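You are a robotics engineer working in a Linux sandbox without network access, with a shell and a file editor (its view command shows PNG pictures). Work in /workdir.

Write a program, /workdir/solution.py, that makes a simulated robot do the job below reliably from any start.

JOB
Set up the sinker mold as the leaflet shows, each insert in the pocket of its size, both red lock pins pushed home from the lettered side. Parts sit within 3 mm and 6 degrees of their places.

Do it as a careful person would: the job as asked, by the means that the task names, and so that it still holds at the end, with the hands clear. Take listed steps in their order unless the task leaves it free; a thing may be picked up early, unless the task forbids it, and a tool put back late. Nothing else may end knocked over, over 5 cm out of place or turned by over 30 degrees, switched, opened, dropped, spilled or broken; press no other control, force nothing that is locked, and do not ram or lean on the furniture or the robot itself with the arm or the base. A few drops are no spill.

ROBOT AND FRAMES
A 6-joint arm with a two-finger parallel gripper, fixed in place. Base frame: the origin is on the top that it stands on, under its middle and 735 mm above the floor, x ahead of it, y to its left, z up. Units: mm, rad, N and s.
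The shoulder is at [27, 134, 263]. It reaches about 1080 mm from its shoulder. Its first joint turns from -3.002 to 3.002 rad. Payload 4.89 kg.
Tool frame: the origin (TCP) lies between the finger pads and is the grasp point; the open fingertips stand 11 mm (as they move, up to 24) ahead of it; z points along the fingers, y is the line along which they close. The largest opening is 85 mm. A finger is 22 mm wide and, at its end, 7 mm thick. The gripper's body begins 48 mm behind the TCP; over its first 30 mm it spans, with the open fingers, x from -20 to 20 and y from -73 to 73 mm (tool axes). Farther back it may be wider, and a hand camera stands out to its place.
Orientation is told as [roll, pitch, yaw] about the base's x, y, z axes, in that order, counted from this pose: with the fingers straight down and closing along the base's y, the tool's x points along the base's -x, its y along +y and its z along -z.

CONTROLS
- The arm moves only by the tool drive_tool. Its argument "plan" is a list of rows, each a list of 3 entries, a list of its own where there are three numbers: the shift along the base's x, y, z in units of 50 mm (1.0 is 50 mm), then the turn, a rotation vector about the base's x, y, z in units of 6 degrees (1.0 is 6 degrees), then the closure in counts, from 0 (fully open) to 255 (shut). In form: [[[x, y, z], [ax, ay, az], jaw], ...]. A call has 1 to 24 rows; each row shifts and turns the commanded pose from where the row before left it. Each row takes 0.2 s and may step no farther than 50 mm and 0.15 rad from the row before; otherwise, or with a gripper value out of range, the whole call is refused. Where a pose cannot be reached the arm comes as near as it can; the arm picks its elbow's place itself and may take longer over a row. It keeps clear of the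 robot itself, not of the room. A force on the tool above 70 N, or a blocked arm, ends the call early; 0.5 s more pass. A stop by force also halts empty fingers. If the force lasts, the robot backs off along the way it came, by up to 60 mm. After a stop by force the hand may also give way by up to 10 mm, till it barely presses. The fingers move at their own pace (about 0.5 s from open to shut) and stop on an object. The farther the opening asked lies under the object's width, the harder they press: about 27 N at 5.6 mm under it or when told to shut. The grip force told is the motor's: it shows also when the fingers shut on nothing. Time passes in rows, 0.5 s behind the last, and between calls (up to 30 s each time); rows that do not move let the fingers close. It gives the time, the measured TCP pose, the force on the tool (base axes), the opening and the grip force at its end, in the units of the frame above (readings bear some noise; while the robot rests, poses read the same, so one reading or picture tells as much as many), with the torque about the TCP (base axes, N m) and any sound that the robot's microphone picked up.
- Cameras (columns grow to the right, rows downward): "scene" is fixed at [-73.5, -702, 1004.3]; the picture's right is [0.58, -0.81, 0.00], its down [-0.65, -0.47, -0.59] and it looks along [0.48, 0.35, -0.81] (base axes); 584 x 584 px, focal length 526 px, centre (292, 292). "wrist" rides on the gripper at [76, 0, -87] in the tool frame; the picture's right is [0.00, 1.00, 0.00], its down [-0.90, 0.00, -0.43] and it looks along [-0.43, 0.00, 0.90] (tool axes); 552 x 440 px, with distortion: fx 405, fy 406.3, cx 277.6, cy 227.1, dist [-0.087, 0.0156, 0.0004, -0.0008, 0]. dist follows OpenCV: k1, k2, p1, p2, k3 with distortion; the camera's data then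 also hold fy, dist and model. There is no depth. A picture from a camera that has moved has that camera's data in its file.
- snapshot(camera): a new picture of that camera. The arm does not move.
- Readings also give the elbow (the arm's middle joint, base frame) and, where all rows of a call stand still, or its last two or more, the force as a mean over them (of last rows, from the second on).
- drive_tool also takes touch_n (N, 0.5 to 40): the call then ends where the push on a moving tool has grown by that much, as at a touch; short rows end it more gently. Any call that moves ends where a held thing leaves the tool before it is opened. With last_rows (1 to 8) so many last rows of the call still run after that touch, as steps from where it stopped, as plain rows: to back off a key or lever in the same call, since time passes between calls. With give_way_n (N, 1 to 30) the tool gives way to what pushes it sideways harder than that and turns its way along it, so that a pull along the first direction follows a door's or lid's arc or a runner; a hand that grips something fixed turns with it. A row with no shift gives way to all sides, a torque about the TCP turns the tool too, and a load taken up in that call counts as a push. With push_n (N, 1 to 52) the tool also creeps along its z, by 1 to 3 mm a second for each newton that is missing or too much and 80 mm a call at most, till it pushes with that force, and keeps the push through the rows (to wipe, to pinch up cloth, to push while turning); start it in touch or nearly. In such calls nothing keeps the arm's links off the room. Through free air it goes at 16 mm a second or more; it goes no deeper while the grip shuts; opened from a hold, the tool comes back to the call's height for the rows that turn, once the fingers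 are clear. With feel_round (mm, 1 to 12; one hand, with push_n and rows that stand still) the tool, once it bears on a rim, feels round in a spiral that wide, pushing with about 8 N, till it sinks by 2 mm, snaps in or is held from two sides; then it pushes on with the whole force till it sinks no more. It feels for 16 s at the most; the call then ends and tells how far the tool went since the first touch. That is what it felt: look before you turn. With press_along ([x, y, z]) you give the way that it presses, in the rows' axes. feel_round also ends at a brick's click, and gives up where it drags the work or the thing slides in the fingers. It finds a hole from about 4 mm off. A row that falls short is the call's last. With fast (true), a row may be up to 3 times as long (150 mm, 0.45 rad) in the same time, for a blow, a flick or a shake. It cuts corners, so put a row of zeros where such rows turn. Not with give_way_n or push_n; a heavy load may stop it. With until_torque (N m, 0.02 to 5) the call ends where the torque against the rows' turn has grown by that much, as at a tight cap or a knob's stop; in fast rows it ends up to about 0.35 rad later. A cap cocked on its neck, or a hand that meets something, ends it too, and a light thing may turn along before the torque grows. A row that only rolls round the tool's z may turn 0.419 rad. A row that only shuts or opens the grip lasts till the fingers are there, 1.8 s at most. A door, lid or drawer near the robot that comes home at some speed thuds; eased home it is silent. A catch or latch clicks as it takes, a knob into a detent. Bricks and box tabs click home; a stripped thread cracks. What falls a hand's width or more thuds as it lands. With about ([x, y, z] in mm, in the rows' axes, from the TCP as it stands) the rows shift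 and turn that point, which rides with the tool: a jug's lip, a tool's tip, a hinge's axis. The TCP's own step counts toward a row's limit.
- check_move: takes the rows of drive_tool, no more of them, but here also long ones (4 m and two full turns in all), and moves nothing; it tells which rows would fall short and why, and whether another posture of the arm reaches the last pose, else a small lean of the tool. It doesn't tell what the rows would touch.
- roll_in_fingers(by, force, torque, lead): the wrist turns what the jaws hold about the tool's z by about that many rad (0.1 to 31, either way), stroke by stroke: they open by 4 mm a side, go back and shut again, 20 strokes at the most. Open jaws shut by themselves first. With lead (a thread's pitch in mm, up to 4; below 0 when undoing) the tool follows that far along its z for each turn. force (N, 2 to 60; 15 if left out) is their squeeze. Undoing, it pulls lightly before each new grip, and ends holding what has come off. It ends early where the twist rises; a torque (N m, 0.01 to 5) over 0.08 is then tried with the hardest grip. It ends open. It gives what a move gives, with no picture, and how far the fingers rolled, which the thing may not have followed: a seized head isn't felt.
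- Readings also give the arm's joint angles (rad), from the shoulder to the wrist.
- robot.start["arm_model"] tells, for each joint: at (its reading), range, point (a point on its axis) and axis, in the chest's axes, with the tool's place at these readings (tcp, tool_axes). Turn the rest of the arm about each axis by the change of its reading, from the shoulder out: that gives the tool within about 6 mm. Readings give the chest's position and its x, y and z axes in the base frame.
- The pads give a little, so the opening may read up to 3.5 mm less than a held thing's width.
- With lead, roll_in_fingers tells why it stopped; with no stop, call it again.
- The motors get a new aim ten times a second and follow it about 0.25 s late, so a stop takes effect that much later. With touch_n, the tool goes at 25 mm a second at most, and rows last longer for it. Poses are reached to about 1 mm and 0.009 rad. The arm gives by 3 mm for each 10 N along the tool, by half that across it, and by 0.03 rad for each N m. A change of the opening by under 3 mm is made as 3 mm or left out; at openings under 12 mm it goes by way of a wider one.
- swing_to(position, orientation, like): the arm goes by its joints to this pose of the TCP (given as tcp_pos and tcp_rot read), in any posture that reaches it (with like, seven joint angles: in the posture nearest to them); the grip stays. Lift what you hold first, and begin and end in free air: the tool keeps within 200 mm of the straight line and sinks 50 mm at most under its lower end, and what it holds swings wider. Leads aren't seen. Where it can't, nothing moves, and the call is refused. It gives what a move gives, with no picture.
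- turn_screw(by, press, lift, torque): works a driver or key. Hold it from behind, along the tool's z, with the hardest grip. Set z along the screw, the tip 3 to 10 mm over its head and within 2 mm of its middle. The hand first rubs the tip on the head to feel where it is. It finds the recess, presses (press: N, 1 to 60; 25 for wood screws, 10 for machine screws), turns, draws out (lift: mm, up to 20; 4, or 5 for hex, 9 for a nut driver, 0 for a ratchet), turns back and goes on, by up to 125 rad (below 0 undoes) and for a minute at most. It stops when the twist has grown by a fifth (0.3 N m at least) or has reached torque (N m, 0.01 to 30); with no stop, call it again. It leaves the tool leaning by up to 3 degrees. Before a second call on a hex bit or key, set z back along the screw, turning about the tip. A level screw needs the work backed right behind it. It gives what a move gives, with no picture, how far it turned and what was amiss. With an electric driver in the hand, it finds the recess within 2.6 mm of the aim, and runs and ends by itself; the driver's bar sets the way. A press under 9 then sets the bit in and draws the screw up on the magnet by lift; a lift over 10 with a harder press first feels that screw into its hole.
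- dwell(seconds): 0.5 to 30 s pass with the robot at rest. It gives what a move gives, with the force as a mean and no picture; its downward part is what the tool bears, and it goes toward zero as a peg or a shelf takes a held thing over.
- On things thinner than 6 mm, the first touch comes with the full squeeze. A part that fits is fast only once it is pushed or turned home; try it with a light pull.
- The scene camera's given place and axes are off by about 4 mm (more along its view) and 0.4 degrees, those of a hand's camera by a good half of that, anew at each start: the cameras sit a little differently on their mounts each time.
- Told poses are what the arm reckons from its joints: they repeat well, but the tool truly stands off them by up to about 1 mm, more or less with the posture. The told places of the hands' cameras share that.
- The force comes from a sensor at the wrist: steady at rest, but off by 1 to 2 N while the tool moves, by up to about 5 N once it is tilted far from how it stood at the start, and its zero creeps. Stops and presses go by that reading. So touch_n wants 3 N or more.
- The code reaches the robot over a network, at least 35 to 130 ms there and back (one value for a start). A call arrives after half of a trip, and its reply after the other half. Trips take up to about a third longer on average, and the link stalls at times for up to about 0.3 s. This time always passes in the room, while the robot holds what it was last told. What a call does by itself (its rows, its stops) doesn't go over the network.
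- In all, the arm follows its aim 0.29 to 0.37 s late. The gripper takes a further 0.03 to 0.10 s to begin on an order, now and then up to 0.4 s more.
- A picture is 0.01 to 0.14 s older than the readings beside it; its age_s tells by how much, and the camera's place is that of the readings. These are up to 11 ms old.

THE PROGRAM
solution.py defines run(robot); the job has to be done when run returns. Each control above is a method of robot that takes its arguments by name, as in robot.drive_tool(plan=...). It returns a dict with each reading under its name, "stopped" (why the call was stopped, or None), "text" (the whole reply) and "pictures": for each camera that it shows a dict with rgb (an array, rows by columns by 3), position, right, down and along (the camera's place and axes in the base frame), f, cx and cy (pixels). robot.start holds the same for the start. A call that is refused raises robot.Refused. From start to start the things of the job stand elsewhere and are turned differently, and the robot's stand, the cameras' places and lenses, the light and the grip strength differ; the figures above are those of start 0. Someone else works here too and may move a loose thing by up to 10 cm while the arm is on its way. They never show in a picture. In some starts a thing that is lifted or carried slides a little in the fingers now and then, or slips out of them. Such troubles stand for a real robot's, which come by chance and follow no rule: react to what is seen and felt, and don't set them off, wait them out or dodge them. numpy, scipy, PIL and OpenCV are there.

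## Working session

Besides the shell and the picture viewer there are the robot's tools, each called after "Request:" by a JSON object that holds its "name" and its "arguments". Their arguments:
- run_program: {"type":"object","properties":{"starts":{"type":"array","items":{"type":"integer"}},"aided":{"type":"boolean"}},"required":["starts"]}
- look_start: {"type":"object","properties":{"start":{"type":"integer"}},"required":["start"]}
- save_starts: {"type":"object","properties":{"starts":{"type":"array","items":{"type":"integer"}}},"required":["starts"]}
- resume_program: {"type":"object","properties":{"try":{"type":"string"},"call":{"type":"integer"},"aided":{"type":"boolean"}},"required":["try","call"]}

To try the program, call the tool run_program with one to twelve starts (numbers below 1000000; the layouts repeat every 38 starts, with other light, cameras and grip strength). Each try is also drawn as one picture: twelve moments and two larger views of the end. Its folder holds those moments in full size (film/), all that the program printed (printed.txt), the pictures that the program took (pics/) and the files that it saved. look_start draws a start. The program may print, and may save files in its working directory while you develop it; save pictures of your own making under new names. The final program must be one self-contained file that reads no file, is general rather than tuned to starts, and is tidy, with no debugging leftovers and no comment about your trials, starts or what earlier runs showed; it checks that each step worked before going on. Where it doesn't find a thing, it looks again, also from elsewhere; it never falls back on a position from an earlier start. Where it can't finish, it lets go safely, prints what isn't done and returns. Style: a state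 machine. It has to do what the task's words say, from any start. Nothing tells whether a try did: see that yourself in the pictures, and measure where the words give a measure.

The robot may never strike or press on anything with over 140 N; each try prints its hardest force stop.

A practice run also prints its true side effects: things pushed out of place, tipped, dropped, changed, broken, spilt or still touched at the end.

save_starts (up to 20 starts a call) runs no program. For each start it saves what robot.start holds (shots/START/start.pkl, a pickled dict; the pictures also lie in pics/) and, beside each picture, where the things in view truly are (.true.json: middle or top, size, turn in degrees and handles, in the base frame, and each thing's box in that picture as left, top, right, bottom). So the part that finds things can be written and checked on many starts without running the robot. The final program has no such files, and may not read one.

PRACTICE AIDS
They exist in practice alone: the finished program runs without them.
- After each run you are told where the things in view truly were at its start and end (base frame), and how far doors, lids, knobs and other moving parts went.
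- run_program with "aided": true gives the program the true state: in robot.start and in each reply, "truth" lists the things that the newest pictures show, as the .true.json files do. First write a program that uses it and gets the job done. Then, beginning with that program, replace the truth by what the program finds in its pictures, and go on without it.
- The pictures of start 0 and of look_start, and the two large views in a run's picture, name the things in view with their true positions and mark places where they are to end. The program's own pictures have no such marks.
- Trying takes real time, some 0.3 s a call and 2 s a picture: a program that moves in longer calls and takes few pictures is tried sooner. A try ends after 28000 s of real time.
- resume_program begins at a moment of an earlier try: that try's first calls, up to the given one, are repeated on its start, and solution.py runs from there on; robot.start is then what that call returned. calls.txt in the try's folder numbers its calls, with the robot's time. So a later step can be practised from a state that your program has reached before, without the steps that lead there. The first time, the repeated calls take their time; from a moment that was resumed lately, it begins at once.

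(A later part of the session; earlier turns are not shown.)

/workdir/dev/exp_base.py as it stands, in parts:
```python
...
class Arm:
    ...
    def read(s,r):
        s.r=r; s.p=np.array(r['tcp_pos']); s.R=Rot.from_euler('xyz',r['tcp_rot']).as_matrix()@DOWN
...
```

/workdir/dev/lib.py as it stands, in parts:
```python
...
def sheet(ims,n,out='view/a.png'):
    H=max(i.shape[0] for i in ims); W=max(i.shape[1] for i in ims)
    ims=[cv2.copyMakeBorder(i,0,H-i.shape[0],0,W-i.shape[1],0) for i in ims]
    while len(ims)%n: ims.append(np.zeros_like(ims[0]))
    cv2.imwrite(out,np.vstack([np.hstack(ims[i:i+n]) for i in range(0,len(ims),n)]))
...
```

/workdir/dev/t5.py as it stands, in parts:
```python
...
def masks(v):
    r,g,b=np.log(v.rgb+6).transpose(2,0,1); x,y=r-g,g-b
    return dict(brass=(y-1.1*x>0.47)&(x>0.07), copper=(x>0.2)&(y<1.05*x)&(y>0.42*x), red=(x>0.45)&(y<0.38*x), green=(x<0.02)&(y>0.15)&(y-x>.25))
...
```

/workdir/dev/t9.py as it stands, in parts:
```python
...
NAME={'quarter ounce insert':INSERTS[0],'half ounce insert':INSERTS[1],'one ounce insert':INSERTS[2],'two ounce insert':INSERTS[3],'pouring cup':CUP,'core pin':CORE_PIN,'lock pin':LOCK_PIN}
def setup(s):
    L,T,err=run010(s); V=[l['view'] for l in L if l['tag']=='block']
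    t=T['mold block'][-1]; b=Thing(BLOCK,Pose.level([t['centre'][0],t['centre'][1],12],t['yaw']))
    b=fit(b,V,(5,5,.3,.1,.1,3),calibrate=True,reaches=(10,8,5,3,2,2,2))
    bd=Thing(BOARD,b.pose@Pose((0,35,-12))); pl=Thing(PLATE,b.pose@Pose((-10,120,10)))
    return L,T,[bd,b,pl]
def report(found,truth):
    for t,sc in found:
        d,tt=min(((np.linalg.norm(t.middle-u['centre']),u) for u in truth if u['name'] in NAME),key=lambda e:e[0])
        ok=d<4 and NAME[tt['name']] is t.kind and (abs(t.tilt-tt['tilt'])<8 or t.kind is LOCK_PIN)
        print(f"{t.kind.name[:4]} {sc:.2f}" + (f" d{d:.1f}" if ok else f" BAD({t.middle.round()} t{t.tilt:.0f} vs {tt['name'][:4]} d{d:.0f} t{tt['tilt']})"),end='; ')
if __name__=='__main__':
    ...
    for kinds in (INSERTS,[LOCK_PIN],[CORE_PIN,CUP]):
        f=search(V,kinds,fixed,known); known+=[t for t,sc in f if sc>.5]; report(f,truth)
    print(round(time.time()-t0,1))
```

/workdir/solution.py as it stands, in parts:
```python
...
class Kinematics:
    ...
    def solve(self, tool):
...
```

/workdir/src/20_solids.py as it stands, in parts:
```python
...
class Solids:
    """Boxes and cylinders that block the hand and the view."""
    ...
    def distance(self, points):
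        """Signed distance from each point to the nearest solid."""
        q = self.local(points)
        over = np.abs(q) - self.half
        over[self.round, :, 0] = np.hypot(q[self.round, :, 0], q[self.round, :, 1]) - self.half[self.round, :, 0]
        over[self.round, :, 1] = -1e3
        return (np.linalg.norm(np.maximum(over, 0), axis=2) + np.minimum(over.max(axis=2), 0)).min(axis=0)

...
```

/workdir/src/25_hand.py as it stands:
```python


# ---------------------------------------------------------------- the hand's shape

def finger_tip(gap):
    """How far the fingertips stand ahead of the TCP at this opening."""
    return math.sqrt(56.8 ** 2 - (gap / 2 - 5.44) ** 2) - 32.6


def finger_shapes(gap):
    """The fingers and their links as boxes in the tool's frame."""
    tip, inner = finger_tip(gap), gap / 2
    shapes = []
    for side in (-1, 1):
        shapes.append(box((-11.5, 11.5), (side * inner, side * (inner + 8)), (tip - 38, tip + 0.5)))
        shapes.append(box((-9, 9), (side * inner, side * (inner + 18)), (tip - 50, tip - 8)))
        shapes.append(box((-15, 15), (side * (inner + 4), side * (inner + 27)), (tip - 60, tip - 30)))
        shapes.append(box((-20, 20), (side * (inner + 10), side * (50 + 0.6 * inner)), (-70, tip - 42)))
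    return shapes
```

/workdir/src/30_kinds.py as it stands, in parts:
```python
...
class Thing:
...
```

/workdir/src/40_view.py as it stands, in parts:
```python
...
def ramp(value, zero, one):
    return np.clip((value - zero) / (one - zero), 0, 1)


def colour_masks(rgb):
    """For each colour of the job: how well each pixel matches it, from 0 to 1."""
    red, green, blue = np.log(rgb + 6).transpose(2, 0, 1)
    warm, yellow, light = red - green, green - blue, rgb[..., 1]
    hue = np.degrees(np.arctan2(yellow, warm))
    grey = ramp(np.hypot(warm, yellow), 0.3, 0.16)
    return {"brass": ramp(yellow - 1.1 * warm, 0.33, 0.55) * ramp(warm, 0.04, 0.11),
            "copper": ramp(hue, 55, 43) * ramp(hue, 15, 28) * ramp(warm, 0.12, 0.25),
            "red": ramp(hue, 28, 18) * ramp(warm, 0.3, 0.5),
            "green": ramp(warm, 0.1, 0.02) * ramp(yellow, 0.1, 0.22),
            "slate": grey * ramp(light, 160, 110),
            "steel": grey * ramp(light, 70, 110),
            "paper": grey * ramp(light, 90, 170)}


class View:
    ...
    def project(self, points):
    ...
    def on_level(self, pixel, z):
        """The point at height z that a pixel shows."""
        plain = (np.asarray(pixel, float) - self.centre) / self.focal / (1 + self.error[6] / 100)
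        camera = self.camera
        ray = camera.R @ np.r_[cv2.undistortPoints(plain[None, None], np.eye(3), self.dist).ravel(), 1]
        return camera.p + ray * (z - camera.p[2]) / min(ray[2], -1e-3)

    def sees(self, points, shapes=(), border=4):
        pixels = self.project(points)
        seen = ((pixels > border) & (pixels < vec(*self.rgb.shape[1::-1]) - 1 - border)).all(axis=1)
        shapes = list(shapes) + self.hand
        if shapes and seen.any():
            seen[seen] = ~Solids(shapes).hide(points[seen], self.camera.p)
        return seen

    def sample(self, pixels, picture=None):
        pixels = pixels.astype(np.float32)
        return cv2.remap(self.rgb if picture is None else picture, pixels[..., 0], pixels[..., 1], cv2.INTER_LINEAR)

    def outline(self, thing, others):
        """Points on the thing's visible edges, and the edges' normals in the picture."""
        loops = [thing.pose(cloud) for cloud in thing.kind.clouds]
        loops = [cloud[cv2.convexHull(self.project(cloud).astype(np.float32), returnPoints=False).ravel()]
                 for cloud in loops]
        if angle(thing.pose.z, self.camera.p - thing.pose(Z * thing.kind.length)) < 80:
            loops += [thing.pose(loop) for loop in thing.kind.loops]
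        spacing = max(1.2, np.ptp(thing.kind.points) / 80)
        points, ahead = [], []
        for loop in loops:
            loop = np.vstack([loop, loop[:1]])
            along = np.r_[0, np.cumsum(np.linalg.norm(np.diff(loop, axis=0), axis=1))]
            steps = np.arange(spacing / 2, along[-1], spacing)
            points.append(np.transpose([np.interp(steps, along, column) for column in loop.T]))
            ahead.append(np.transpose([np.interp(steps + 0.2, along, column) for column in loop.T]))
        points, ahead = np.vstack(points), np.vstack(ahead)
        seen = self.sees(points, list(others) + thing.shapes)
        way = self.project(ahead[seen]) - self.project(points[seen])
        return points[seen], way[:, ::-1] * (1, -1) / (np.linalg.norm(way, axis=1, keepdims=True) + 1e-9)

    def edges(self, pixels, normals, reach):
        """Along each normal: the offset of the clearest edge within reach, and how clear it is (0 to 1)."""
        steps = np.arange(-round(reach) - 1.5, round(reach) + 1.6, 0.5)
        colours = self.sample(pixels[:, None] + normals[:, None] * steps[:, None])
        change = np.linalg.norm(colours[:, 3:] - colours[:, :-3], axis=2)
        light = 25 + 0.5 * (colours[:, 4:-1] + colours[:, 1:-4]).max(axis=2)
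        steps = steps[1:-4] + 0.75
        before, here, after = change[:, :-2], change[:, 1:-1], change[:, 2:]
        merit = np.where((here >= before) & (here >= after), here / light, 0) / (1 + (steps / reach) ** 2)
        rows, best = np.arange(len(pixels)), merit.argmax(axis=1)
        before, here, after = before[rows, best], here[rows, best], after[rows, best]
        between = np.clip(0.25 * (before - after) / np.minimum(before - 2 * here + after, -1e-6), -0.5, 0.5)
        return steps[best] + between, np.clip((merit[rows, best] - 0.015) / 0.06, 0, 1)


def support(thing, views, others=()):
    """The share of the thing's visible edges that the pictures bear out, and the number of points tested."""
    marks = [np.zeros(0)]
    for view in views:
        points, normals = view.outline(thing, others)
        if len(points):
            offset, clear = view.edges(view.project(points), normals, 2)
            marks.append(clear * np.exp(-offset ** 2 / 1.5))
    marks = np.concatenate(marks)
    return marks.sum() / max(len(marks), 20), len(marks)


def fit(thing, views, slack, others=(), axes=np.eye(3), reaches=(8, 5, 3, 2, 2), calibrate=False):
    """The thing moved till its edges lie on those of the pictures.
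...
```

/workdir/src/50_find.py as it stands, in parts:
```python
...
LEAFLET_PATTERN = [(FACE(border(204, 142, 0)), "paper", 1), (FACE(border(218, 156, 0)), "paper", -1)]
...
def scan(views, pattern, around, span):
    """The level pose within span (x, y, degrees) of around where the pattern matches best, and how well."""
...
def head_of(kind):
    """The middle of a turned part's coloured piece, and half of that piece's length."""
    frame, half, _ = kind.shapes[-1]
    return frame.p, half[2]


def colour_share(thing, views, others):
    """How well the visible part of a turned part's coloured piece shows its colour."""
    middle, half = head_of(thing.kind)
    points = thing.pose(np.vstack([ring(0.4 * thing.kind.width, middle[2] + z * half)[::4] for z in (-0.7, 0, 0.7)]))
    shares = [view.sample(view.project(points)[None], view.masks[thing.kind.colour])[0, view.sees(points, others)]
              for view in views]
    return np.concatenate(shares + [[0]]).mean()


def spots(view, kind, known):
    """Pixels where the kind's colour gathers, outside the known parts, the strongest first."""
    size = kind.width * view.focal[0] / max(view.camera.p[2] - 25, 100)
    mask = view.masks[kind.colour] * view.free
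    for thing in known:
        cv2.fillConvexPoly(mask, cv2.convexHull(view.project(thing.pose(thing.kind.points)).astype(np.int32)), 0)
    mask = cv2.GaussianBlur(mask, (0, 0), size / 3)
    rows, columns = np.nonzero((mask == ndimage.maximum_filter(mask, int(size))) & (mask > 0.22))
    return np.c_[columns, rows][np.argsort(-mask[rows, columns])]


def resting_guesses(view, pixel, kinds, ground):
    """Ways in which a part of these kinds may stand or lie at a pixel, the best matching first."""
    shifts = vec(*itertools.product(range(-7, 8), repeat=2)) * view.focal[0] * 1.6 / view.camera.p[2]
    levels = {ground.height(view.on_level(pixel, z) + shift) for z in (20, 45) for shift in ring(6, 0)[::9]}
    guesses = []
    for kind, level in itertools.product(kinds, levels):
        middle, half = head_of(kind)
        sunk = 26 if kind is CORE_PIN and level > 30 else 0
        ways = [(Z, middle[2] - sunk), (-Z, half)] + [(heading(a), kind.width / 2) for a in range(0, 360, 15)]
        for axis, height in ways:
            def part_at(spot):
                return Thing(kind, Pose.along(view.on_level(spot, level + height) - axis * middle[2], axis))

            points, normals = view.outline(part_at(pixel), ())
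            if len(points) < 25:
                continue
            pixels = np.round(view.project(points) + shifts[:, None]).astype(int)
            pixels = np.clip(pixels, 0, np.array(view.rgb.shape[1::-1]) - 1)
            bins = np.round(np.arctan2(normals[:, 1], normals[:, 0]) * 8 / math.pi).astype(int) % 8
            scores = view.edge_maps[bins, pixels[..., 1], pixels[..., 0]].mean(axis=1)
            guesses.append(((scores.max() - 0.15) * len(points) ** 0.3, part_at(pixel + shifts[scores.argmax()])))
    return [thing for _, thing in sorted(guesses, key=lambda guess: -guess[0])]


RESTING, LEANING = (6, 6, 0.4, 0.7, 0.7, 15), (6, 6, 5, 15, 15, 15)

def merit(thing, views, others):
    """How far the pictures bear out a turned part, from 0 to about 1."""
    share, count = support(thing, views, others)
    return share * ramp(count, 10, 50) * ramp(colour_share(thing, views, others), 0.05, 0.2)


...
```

```bash
cd /workdir; python - <<'E'
p='/workdir/src/40_view.py'; s=open(p).read()
a=s.index("        steps = np.arange(-round(reach)"); b=s.index("        rows, best =")
s=s[:a]+'''        steps = np.arange(-round(reach) - 1.5, round(reach) + 1.6, 0.5)
        line, aside = pixels[:, None] + normals[:, None] * steps[:, None], normals[:, None, ::-1] * (0.75, -0.75)
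        left, right = self.sample(line + aside), self.sample(line - aside)
        colours = (left + right) / 2
        change = np.linalg.norm(colours[:, 3:] - colours[:, :-3], axis=2)
        askew = np.linalg.norm(left - right, axis=2)[:, 2:-3]
        light = 25 + 0.5 * (colours[:, 4:-1] + colours[:, 1:-4]).max(axis=2)
        steps = steps[1:-4] + 0.75
        before, here, after = change[:, :-2], change[:, 1:-1], change[:, 2:]
        merit = np.where((here >= before) & (here >= after), (here - 1.5 * askew) / light, 0) / (1 + (steps / reach) ** 2)
'''+s[b:]
s=s.replace("np.clip((merit[rows, best] - 0.015) / 0.06, 0, 1)","ramp(merit[rows, best], 0.005, 0.05)")
s=s.replace('''            marks.append(clear * np.exp(-offset ** 2 / 1.5))''','''            weighted = normals.T * clear / (1 + offset ** 2)
            shift = np.linalg.solve(weighted @ normals + 4 * np.eye(2), weighted @ offset)
            marks.append(clear * np.exp(-(offset - normals @ shift) ** 2 / 1.0))''')
open(p,'w').write(s)
p='/workdir/src/50_find.py'; s=open(p).read()
a=s.index("def merit(")
s=s[:a]+'''class Sighting:
    """A turned part as the pictures show it: score (0 to 1) tells how surely, evidence ranks rival readings."""

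    def __init__(self, thing, views, others, doubt=0.0):
        share, count = support(thing, views, others)
        self.thing = thing
        self.score = share * ramp(count, 10, 50) * ramp(colour_share(thing, views, others), 0.05, 0.2) - doubt
        self.evidence = (self.score - 0.4) * math.sqrt(count)


def identify(guesses, views, others):
    """The best of the guesses once fitted. A part counts as leaning only where that fits far better."""
    resting = [Sighting(fit(thing, views, RESTING, others, reaches=(5, 3, 2)), views, others) for thing in guesses]
    resting.sort(key=lambda sighting: -sighting.evidence)
    leaning = [Sighting(fit(sighting.thing, views, LEANING, others, reaches=(6, 6, 4, 3, 2)), views, others, 0.08)
               for sighting in resting[:4]]
    return max(resting + leaning, key=lambda sighting: sighting.evidence, default=None)


def search(views, kinds, fixed, known):
    """Sightings of all turned parts of these kinds that the views show beside the known ones, the best first."""
    others = [shape for thing in fixed + known for shape in thing.shapes]
    ground = Solids([shape for thing in fixed if thing.kind is not LEAFLET for shape in thing.shapes])
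    found = []
    for view in views:
        for pixel in spots(view, kinds[0], known + [seen.thing for seen in found if seen.score > 0.8])[:8]:
            near = [other for other in views if other.sees(view.on_level(pixel, 25)[None], border=-20)[0]]
            seen = identify(resting_guesses(view, pixel, kinds, ground)[:12], near, others)
            if seen and seen.score > 0.45:
                found.append(seen)
    kept = []
    for seen in sorted(found, key=lambda sighting: -sighting.evidence):
        head = seen.thing.pose(head_of(seen.thing.kind)[0])[None]
        if all(Solids(other.shapes).distance(head)[0] > 4 for other in known + [entry.thing for entry in kept]):
            kept.append(seen)
    return kept
'''
open(p,'w').write(s)
p='/workdir/dev/t9.py'; s=open(p).read()
s=s.replace("for t,sc in found:","for t,sc in ((f.thing,f.score) for f in found):").replace("known+=[t for t,sc in f if sc>.5]","known+=[e.thing for e in f if e.score>.5]")
s=s.replace("    return L,T,[bd,b,pl]","""    q,_=scan([l['view'] for l in L[:4]],LEAFLET_PATTERN,bd.pose+bd.pose.y*190,(130,90,25))
    return L,T,[bd,b,pl,Thing(LEAFLET,q)]""").replace("""f" BAD({t.middle.round()} t{t.tilt:.0f} vs {tt['name'][:4]} d{d:.0f} t{tt['tilt']})")""","""" FP" if d>25 else f" BAD(z{t.middle[2]:.0f} t{t.tilt:.0f} vs {tt['name'][:4]} d{d:.0f} t{tt['tilt']})")""").replace('''f" d{d:.1f}"''','''""''')
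open(p,'w').write(s)
E
python dev/t9.py
```

```text
5: 1/2  0.84; 1 oz 0.84; 2 oz 0.71 BAD(z11 t89 vs two  d5 t90); 1/4  0.71; lock 0.65; lock 0.57; core 0.88; core 0.84; core 0.83; core 0.80; pour 0.63; 10.6
6: 2 oz 0.69; 1 oz 0.77; 1/4  0.63; 1/2  0.71; lock 0.54; lock 0.49; core 0.75; core 0.75; core 0.74; pour 0.62; core 0.70; core 0.45 FP; core 0.45 FP; 15.2
12: 2 oz 0.84; 1 oz 0.90; 1/2  0.83; 1/4  0.63; lock 0.57; lock 0.58; core 0.92; core 0.89; core 0.89; core 0.89; pour 0.75; pour 0.48 FP; core 0.46 FP; 11.2
17: 2 oz 0.80; 1 oz 0.74; 1/2  0.64 BAD(z10 t6 vs half d8 t0); 1/4  0.58; lock 0.57; lock 0.49; core 0.77; core 0.76; core 0.75; core 0.74; core 0.49 FP; pour 0.48 FP; 16.4
19: 1/4  0.84; 2 oz 0.92; 1 oz 0.78; 1/2  0.82; lock 0.63; lock 0.60; core 0.90; core 0.90; core 0.88; core 0.87; pour 0.81; 11.2
22: 1/4  0.94 BAD(z18 t180 vs quar d3 t0); 2 oz 0.70; 1/2  0.76; 1 oz 0.61; lock 0.49; core 0.80; core 0.72; core 0.72; core 0.70; pour 0.57; core 0.48 FP; core 0.46 FP; core 0.46 FP; 14.6
23: 1/4  0.68; 2 oz 0.71; 1/2  0.77 BAD(z18 t0 vs half d14 t0); 1 oz 0.64 BAD(z13 t68 vs one  d8 t68); lock 0.62; lock 0.53 BAD(z20 t90 vs lock d8 t0); core 0.83; core 0.79; core 0.77; core 0.78; pour 0.59; core 0.50 FP; core 0.48 FP; 14.8
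26: 1 oz 0.82; 1/4  0.79; 2 oz 0.70; 1/2  0.70; lock 0.60; lock 0.62; core 0.82; core 0.80; core 0.79; core 0.74; pour 0.73; core 0.49 FP; pour 0.48 FP; core 0.46 FP; 15.3
28: 2 oz 0.80; 1/4  0.76; 1/2  0.85; 1 oz 0.71; lock 0.65; lock 0.57; core 0.89; core 0.88; core 0.88; core 0.88; pour 0.50 FP; core 0.45 FP; 14.6
29: 2 oz 0.75; 1 oz 0.80; 1/2  0.73; 1/4  0.47; lock 0.56; lock 0.53; core 0.86; core 0.86; core 0.82; core 0.75; pour 0.63; 15.0
33: 1 oz 0.75; 1/2  0.81; 1/4  0.89 BAD(z18 t0 vs quar d13 t0); 2 oz 0.76; lock 0.53 BAD(z35 t90 vs lock d8 t0); lock 0.46; core 0.84 BAD(z41 t0 vs core d4 t2); core 0.82; core 0.80; pour 0.66; core 0.56; core 0.53 FP; 12.9
```

```bash
cd /workdir; cat >> dev/lib.py <<'E'
def marks(v,t,others=(),sc=4,half=50):
    c=v.project(t.middle[None])[0]; M=np.array([[sc,0,(half-c[0])*sc],[0,sc,(half-c[1])*sc]])
    im=cv2.imread(v.path); im=(255*(im/255.)**.8).astype(np.uint8); im=cv2.warpAffine(im,M,(2*half*sc,2*half*sc),flags=cv2.INTER_CUBIC)
    P,n=v.outline(t,others)
    if len(P):
        uv=v.project(P); o,cl=v.edges(uv,n,2)
        for u,oo,k in zip(uv,o,cl): cv2.circle(im,tuple(np.round(M@[*u,1]).astype(int)),1,(0,255,0) if k>.7 and abs(oo)<.7 else (0,0,255) if k<.4 else (255,0,255) if abs(oo)>=.7 else (0,255,255),-1)
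    return im
E
cat > dev/t10.py <<'E'
import sys; sys.path.insert(0,'dev')
from t9 import *
ims=[]
for s,kinds in ((6,[LOCK_PIN]),(29,INSERTS),(22,[CUP]),(17,[CUP])):
    L,T,fixed=setup(s); V=[l['view'] for l in L[:4]]
    f=search(V,kinds,fixed,[]); others=[x for t in fixed for x in t.shapes]
    for e in f[-2:]:
        for v in V:
            if v.sees(e.thing.middle[None],others)[0] or v.sees(e.thing.middle[None]+Z*20,others)[0]: ims.append(marks(v,e.thing,others,half=45))
sheet(ims[:15],5)
E
python dev/t10.py
```

```text
(no output)
```

View /workdir/view/a.png

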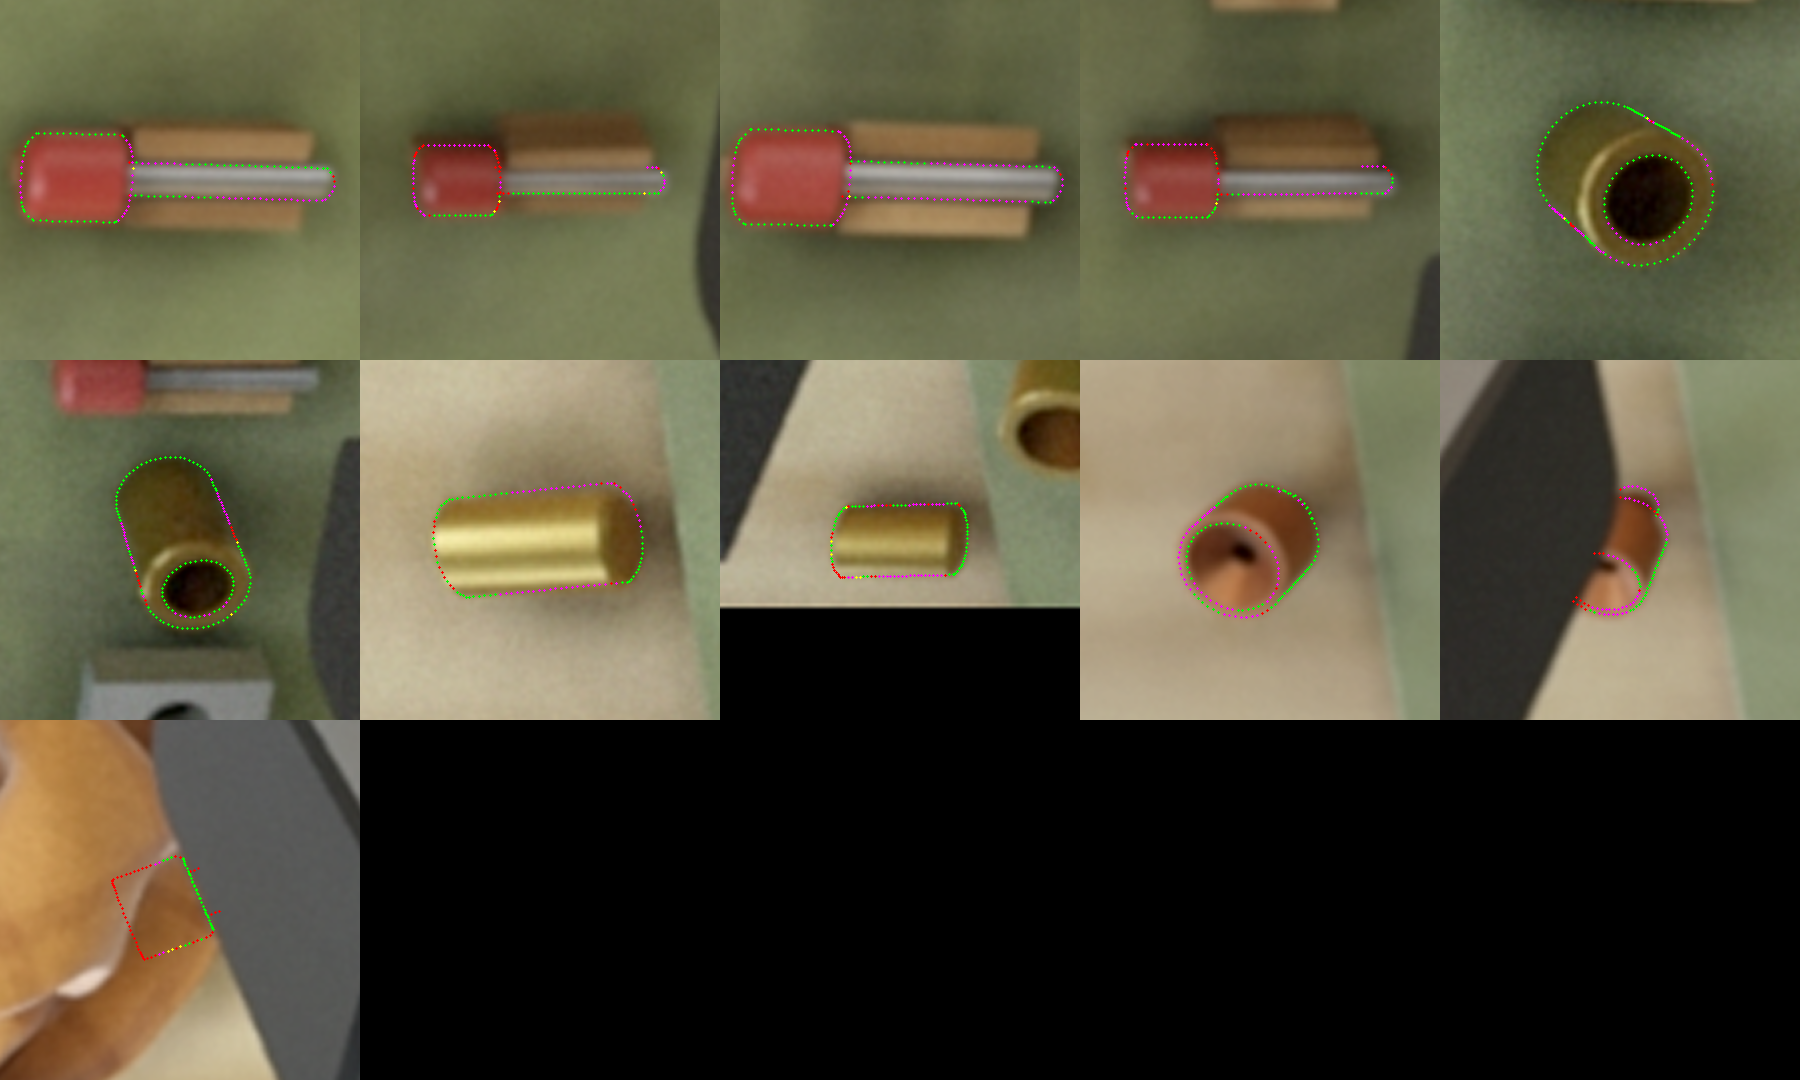

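```bash
cd /workdir; python - <<'E'
p='/workdir/src/40_view.py'; s=open(p).read()
s=s.replace("** 2 / 1.0))","** 2 / 1.5))")
open(p,'w').write(s)
p='/workdir/src/25_hand.py'; s=open(p).read()
s=s.replace("box((-11.5, 11.5), (side * inner, side * (inner + 8)), (tip - 38, tip + 0.5))","box((-13, 13), (side * (inner - 1), side * (inner + 10)), (tip - 38, tip + 2))")
open(p,'w').write(s)
E
cat > dev/t11.py <<'E'
import sys; sys.path.insert(0,'dev')
from t9 import *
ims=[]
for s in (5,6,12,17,19,22,23,26,28,29,33):
    L,T,fixed=setup(s); others=[x for t in fixed for x in t.shapes]; ground=Solids([x for t in fixed[:3] for x in t.shapes]); prev=None
    for l in L[4:-3]:
        tt=[t for t in l['truth'] if t['name']==l['tag']]
        if not tt: print(s,l['tag'],'not seen'); continue
        tt=tt[0]; k=NAME[l['tag']]; v=l['view']; kinds=INSERTS if k in INSERTS else [CUP,CORE_PIN]
        sp=spots(v,kinds[0],[]); c=v.project(np.array([tt['centre']]))[0]; sp=sp[np.linalg.norm(sp-c,axis=1)<50]
        if not len(sp): print(s,l['tag'],'NO SPOT'); continue
        V=[v]+([prev['view']] if prev and prev['tag']==l['tag'] else []); prev=l
        t0=time.time(); e=identify(resting_guesses(v,sp[0],kinds,ground)[:12],V,others[:-3]); t=e.thing
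        print(s,len(V),l['tag'][:7],tt['tilt'],'' if t.kind is k else 'WRONG '+t.kind.name,round(e.score,2),(t.middle-tt['centre']).round(1),round(t.tilt),(fixed[0].pose.R.T@t.pose.z).round(1) if t.tilt>10 else '',round(time.time()-t0,1))
        if e.score<.68 or t.kind is not k: ims.append(marks(v,t,others[:-3],sc=3,half=60))
sheet(ims[:15],5)
E
python dev/t11.py
```

```text
5 1 quarter 0  0.83 [-0.9 -0.4 -0.1] 0  0.4
5 1 one oun 90  0.77 [-0.4 -1.5  0.1] 90 [-0.  1.  0.] 0.4
5 2 one oun 90  0.8 [-0.4 -1.2  0.3] 90 [-0.  1.  0.] 0.6
5 1 two oun 90  0.8 [-1.6 -0.2 -0.3] 90 [-1.  -0.1  0. ] 0.4
5 2 two oun 90  0.77 [-1.3 -0.1 -0.5] 90 [-1.  -0.1 -0. ] 0.6
5 1 pouring 0  0.73 [-4.  -1.1  8.6] 5  0.3
6 1 quarter 0  0.79 [-0.5  0.3 -0.1] 0  0.4
6 1 half ou 90  0.77 [-0.4  0.3 -0.1] 90 [-1.   0.1  0. ] 0.4
6 2 half ou 90  0.74 [-0.3  0.4 -0.3] 90 [-1.   0.1  0. ] 0.7
6 1 one oun 90  0.72 [ 1.8 -0.7 -5.4] 89 [-0. -1.  0.] 0.5
6 2 one oun 90  0.73 [-0.3  0.  -0.2] 90 [-0. -1.  0.] 0.6
6 1 pouring 0  0.85 [-0.4  0.3  0.2] 0  0.3
12 1 quarter 0  0.77 [-0.4 -0.6 -0. ] 0  0.4
12 1 pouring 90  0.79 [-1.6 -0.4  0.1] 90 [-0.4 -0.9 -0. ] 0.3
12 2 pouring 90  0.75 [-1.7 -0.4  0.2] 90 [-0.4 -0.9  0. ] 0.5
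17 1 quarter 0  0.79 [-0.1 -1.   0. ] 0  0.4
17 1 pouring 0  0.62 [-0.4 -1.   0.1] 0  0.4
19 1 quarter 0  0.87 [ 0.7  0.4 -0.1] 0  0.5
19 1 pouring 90  0.76 [-0.2 -0.8  0.2] 90 [-1.  -0.1  0. ] 0.3
19 2 pouring 90  0.74 [-0.1 -0.8  0.1] 89 [-1.  -0.1  0. ] 0.5
22 1 quarter 0  0.84 [ 3.3  0.8 -4.1] 1  0.5
22 1 half ou 90 WRONG 1/4 oz insert 0.66 [-1.1  2.8 -2.1] 90 [-0. -1.  0.] 0.4
22 2 half ou 90 WRONG 1 oz insert 0.54 [-1.5  2.3 -1.1] 87 [0.  1.  0.1] 0.6
22 1 pouring 0  0.87 [1.1 1.3 0.2] 0  0.4
23 1 quarter 0  0.84 [ 0.4 -0.3 -0.1] 0  0.4
23 1 one oun 68 WRONG 1/4 oz insert 0.56 [ 5.  -3.4 -9. ] 90 [0.1 1.  0. ] 0.4
23 2 one oun 68  0.6 [ 0.6  0.4 -1.3] 69 [-0.1  0.9  0.4] 0.6
23 1 pouring 0  0.8 [ 0.2 -0.4  0.1] 0  0.4
26 1 quarter 0  0.77 [-0.4 -0.2 -0.1] 0  0.4
26 1 two oun 90  0.75 [-1.1  0.2 -0.2] 90 [ 0.1 -1.   0. ] 0.4
26 2 two oun 90  0.73 [-1.   0.1 -0.4] 90 [ 0.1 -1.   0. ] 0.6
26 1 pouring 0  0.9 [-0.7 -0.1  0.2] 0  0.4
28 1 quarter 0  0.8 [-0.2  0.6 -0. ] 0  0.4
28 1 pouring 90  0.7 [-0.6  0.3  0.1] 90 [ 0.  1. -0.] 0.4
28 2 pouring 90  0.66 [-0.5  0.5  0.1] 90 [-0.  1.  0.] 0.6
29 1 quarter 91  0.75 [-0.3  0.5 -0.1] 90 [ 0. -1. -0.] 0.4
29 2 quarter 91  0.79 [-0.2  0.5 -0.4] 90 [ 0. -1.  0.] 0.6
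29 1 pouring 90  0.7 [-0.6  0.2  0.1] 90 [-1.  -0.1  0. ] 0.3
29 2 pouring 90  0.72 [-0.6  0.2  0.1] 90 [-1.  -0.1  0. ] 0.5
33 1 quarter 0  0.89 [-0.6  0.3 -0.1] 0  0.6
33 1 pouring 0  0.83 [0.3 0.2 0.2] 0  0.3
```

View /workdir/view/a.png

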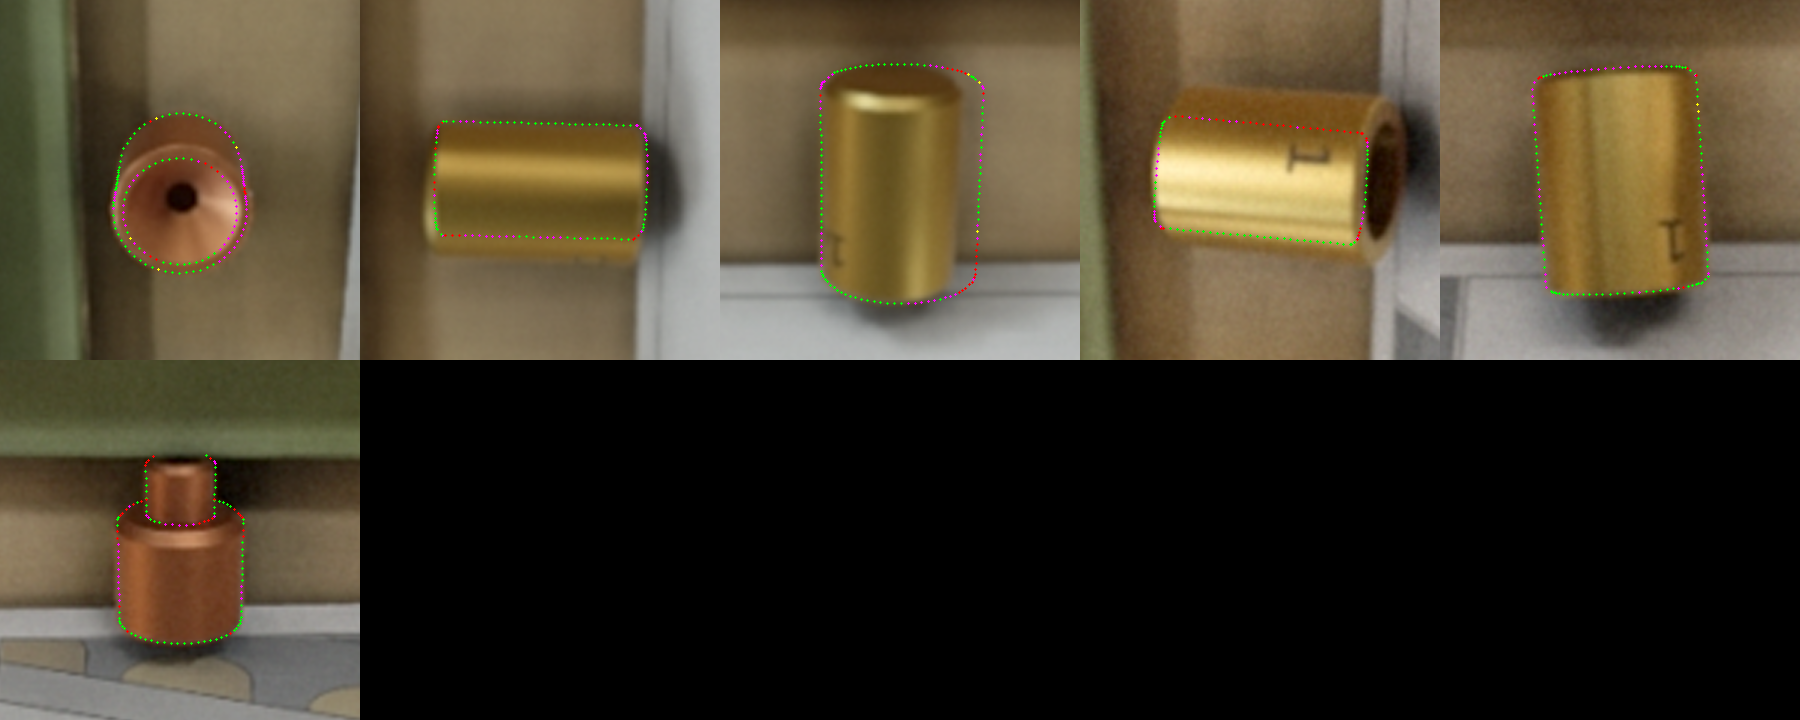

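```bash
cd /workdir; python - <<'E'
p='/workdir/src/50_find.py'; s=open(p).read()
a=s.index("def colour_share("); b=s.index("def spots(")
s=s[:a]+'''def colour_contrast(thing, view, shifts=np.zeros((1, 2))):
    """How much more of a turned part's colour shows just inside its head's outline than just outside."""
    hull = cv2.convexHull(view.project(thing.pose(thing.kind.clouds[-1])).astype(np.float32))[:, 0]
    rim = spaced(hull, cv2.arcLength(hull, True) / 32)
    middle, shares = rim.mean(axis=0), []
    for scale in (0.8, 1.2):
        pixels = middle + scale * (rim - middle) + shifts[:, None]
        free = view.sample(pixels, view.free)
        shares.append((view.sample(pixels, view.masks[thing.kind.colour]) * free).sum(axis=1) / (free.sum(axis=1) + 1))
    return shares[0] - shares[1]


'''+s[b:]
s=s.replace('''            points, normals = view.outline(part_at(pixel), ())
''','''            thing = part_at(pixel)
            points, normals = view.outline(thing, ())
''').replace('''            guesses.append(((scores.max() - 0.15) * len(points) ** 0.3, part_at(pixel + shifts[scores.argmax()])))
    return [thing for _, thing in sorted(guesses, key=lambda guess: -guess[0])]
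''','''            scores += 0.5 * colour_contrast(thing, view, shifts)
            guesses.append((scores.max(), part_at(pixel + shifts[scores.argmax()])))
    guesses.sort(key=lambda guess: -guess[0])
    return [thing for kind, standing in itertools.product(kinds, (True, False))
            for thing in [thing for score, thing in guesses if thing.kind is kind and score > 0.7 * guesses[0][0]
                          and standing == (abs(thing.pose.z[2]) > 0.5)][:4]]
''').replace("Ways in which a part of these kinds may stand or lie at a pixel, the best matching first.","The best matching ways in which a part of these kinds may stand or lie at a pixel.")
s=s.replace('''        self.thing = thing
        self.score = share * ramp(count, 10, 50) * ramp(colour_share(thing, views, others), 0.05, 0.2) - doubt
        self.evidence = (self.score - 0.4) * math.sqrt(count)''','''        contrast = max(colour_contrast(thing, view)[0] for view in views)
        self.thing = thing
        self.score = share * ramp(count, 10, 50) * ramp(contrast, 0.0, 0.25) - doubt
        self.evidence = (self.score + 0.4 * contrast - 0.55) * math.sqrt(count)''')
s=s.replace("views, others, 0.08)\n               for sighting in resting[:4]]","views, others, 0.1)\n               for sighting in resting[:5] if len(views) > 1]")
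s=s.replace("resting_guesses(view, pixel, kinds, ground)[:12]","resting_guesses(view, pixel, kinds, ground)").replace("seen.score > 0.45","seen.score > 0.4").replace("seen.score > 0.8]","seen.score > 0.7]")
s=s.replace("near = [other for other in views if other.sees(view.on_level(pixel, 25)[None], border=-20)[0]]","near = [other for other in views if other is view or other.sees(view.on_level(pixel, 25)[None])[0]]")
open(p,'w').write(s)
p='/workdir/src/40_view.py'; s=open(p).read()
a=s.index("        points, ahead = [], []"); b=s.index("        seen = self.sees(points, list(others)")
s=s[:a]+'''        points, ahead = (np.vstack([spaced(loop, spacing, start) for loop in loops]) for start in (0, 0.2))
'''+s[b:]
s=s.replace('''def colour_masks(''','''def spaced(loop, spacing, start=0.0):
    """Points at even steps round a closed loop."""
    loop = np.vstack([loop, loop[:1]])
    along = np.r_[0, np.cumsum(np.linalg.norm(np.diff(loop, axis=0), axis=1))]
    steps = np.arange(spacing / 2, max(along[-1], spacing), spacing) + start
    return np.transpose([np.interp(steps, along, column) for column in loop.T])


def colour_masks(''')
open(p,'w').write(s)
p='/workdir/dev/t11.py'; s=open(p).read()
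s=s.replace("ground)[:12]","ground)").replace("        print(s,len(V)","        if e.score<.7 or t.kind is not k or np.linalg.norm(t.middle-tt['centre'])>2.2 or abs(t.tilt-tt['tilt'])>3: print(s,len(V)")
open(p,'w').write(s)
E
python dev/t11.py; python dev/t9.py
```

```text
5 1 pouring 0  0.68 [-1.2 -1.2  0.2] 0  0.3
6 1 one oun 90  0.63 [-0.1 -0.1 -0.2] 90 [-0. -1. -0.] 0.3
17 1 pouring 0  0.62 [-0.4 -1.   0.1] 0  0.3
22 1 half ou 90  0.68 [ 0.3  1.9 -0. ] 90 [ 0.  1. -0.] 0.5
23 1 one oun 68 WRONG 1/2 oz insert 0.54 [ 0.2 -3.  -7. ] 90 [ 0.  1. -0.] 0.4
23 2 one oun 68  0.58 [ 0.6  0.4 -1.3] 69 [-0.1  0.9  0.4] 0.6
28 2 pouring 90  0.66 [-0.5  0.5  0.1] 90 [-0.  1.  0.] 0.7
29 1 pouring 90  0.7 [-0.6  0.2  0.1] 90 [-1.  -0.1  0. ] 0.3
5: 1/2  0.89; 1 oz 0.87; 2 oz 0.74; 1/4  0.74; lock 0.71; lock 0.66; pour 0.68; core 0.90; core 0.86; core 0.82; core 0.84; core 0.46 FP; 7.8
6: 2 oz 0.73; 1/4  0.69; 1 oz 0.79; 1/2  0.74; lock 0.64; lock 0.56; pour 0.66; core 0.78; core 0.77; core 0.80; core 0.73; core 0.40 FP; 9.9
12: 2 oz 0.86; 1 oz 0.90; 1/4  0.66; 1/2  0.87; lock 0.66; lock 0.64; core 0.91; core 0.91; core 0.94 BAD(z41 t0 vs core d4 t2); core 0.91; pour 0.78; core 0.46 FP; 9.8
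17: 1 oz 0.77; 2 oz 0.85; 1/2  0.68; 1/4  0.63; lock 0.64; lock 0.54; core 0.78; pour 0.50; core 0.78; core 0.78; core 0.75; 11.7
19: 1 oz 0.82; 1/4  0.88; 2 oz 0.94; 1/2  0.85; lock 0.69; lock 0.66; core 0.91; core 0.90; core 0.92; core 0.90; pour 0.83; 8.4
22: 2 oz 0.77; 1 oz 0.66; 1/4  0.89; 1/2  0.79; lock 0.56; lock 0.53; core 0.82; core 0.75; pour 0.69; core 0.75; core 0.73; 9.6
23: 1/4  0.73; 1/2  0.79 BAD(z18 t0 vs half d14 t0); 2 oz 0.75; 1 oz 0.56 BAD(z14 t90 vs one  d6 t68); lock 0.68; lock 0.53; core 0.86; core 0.82; core 0.79; core 0.80; pour 0.65; 9.7
26: 1 oz 0.86; 1/4  0.82; 2 oz 0.76; 1/2  0.74; lock 0.71; lock 0.68; pour 0.75; core 0.83; core 0.83; core 0.80; core 0.77; core 0.41 FP; 10.5
28: 2 oz 0.83; 1/4  0.79; 1 oz 0.75; 1/2  0.88; lock 0.70; lock 0.67; core 0.90; core 0.90; core 0.91; core 0.89; pour 0.47 BAD(z23 t90 vs pour d14 t153); core 0.45 FP; 10.5
29: 2 oz 0.78; 1 oz 0.86; 1/2  0.78; 1/4  0.52; lock 0.64; lock 0.59; core 0.88; core 0.84; core 0.89; core 0.78; pour 0.65; core 0.47 FP; 10.4
33: 1 oz 0.79; 1/2  0.84; 1/4  0.92 BAD(z18 t0 vs quar d13 t0); 2 oz 0.80; lock 0.61; lock 0.52; lock 0.46 BAD(z17 t94 vs lock d14 t0); pour 0.74; core 0.85; core 0.88 BAD(z41 t0 vs core d4 t2); core 0.83; core 0.60; 9.3
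```

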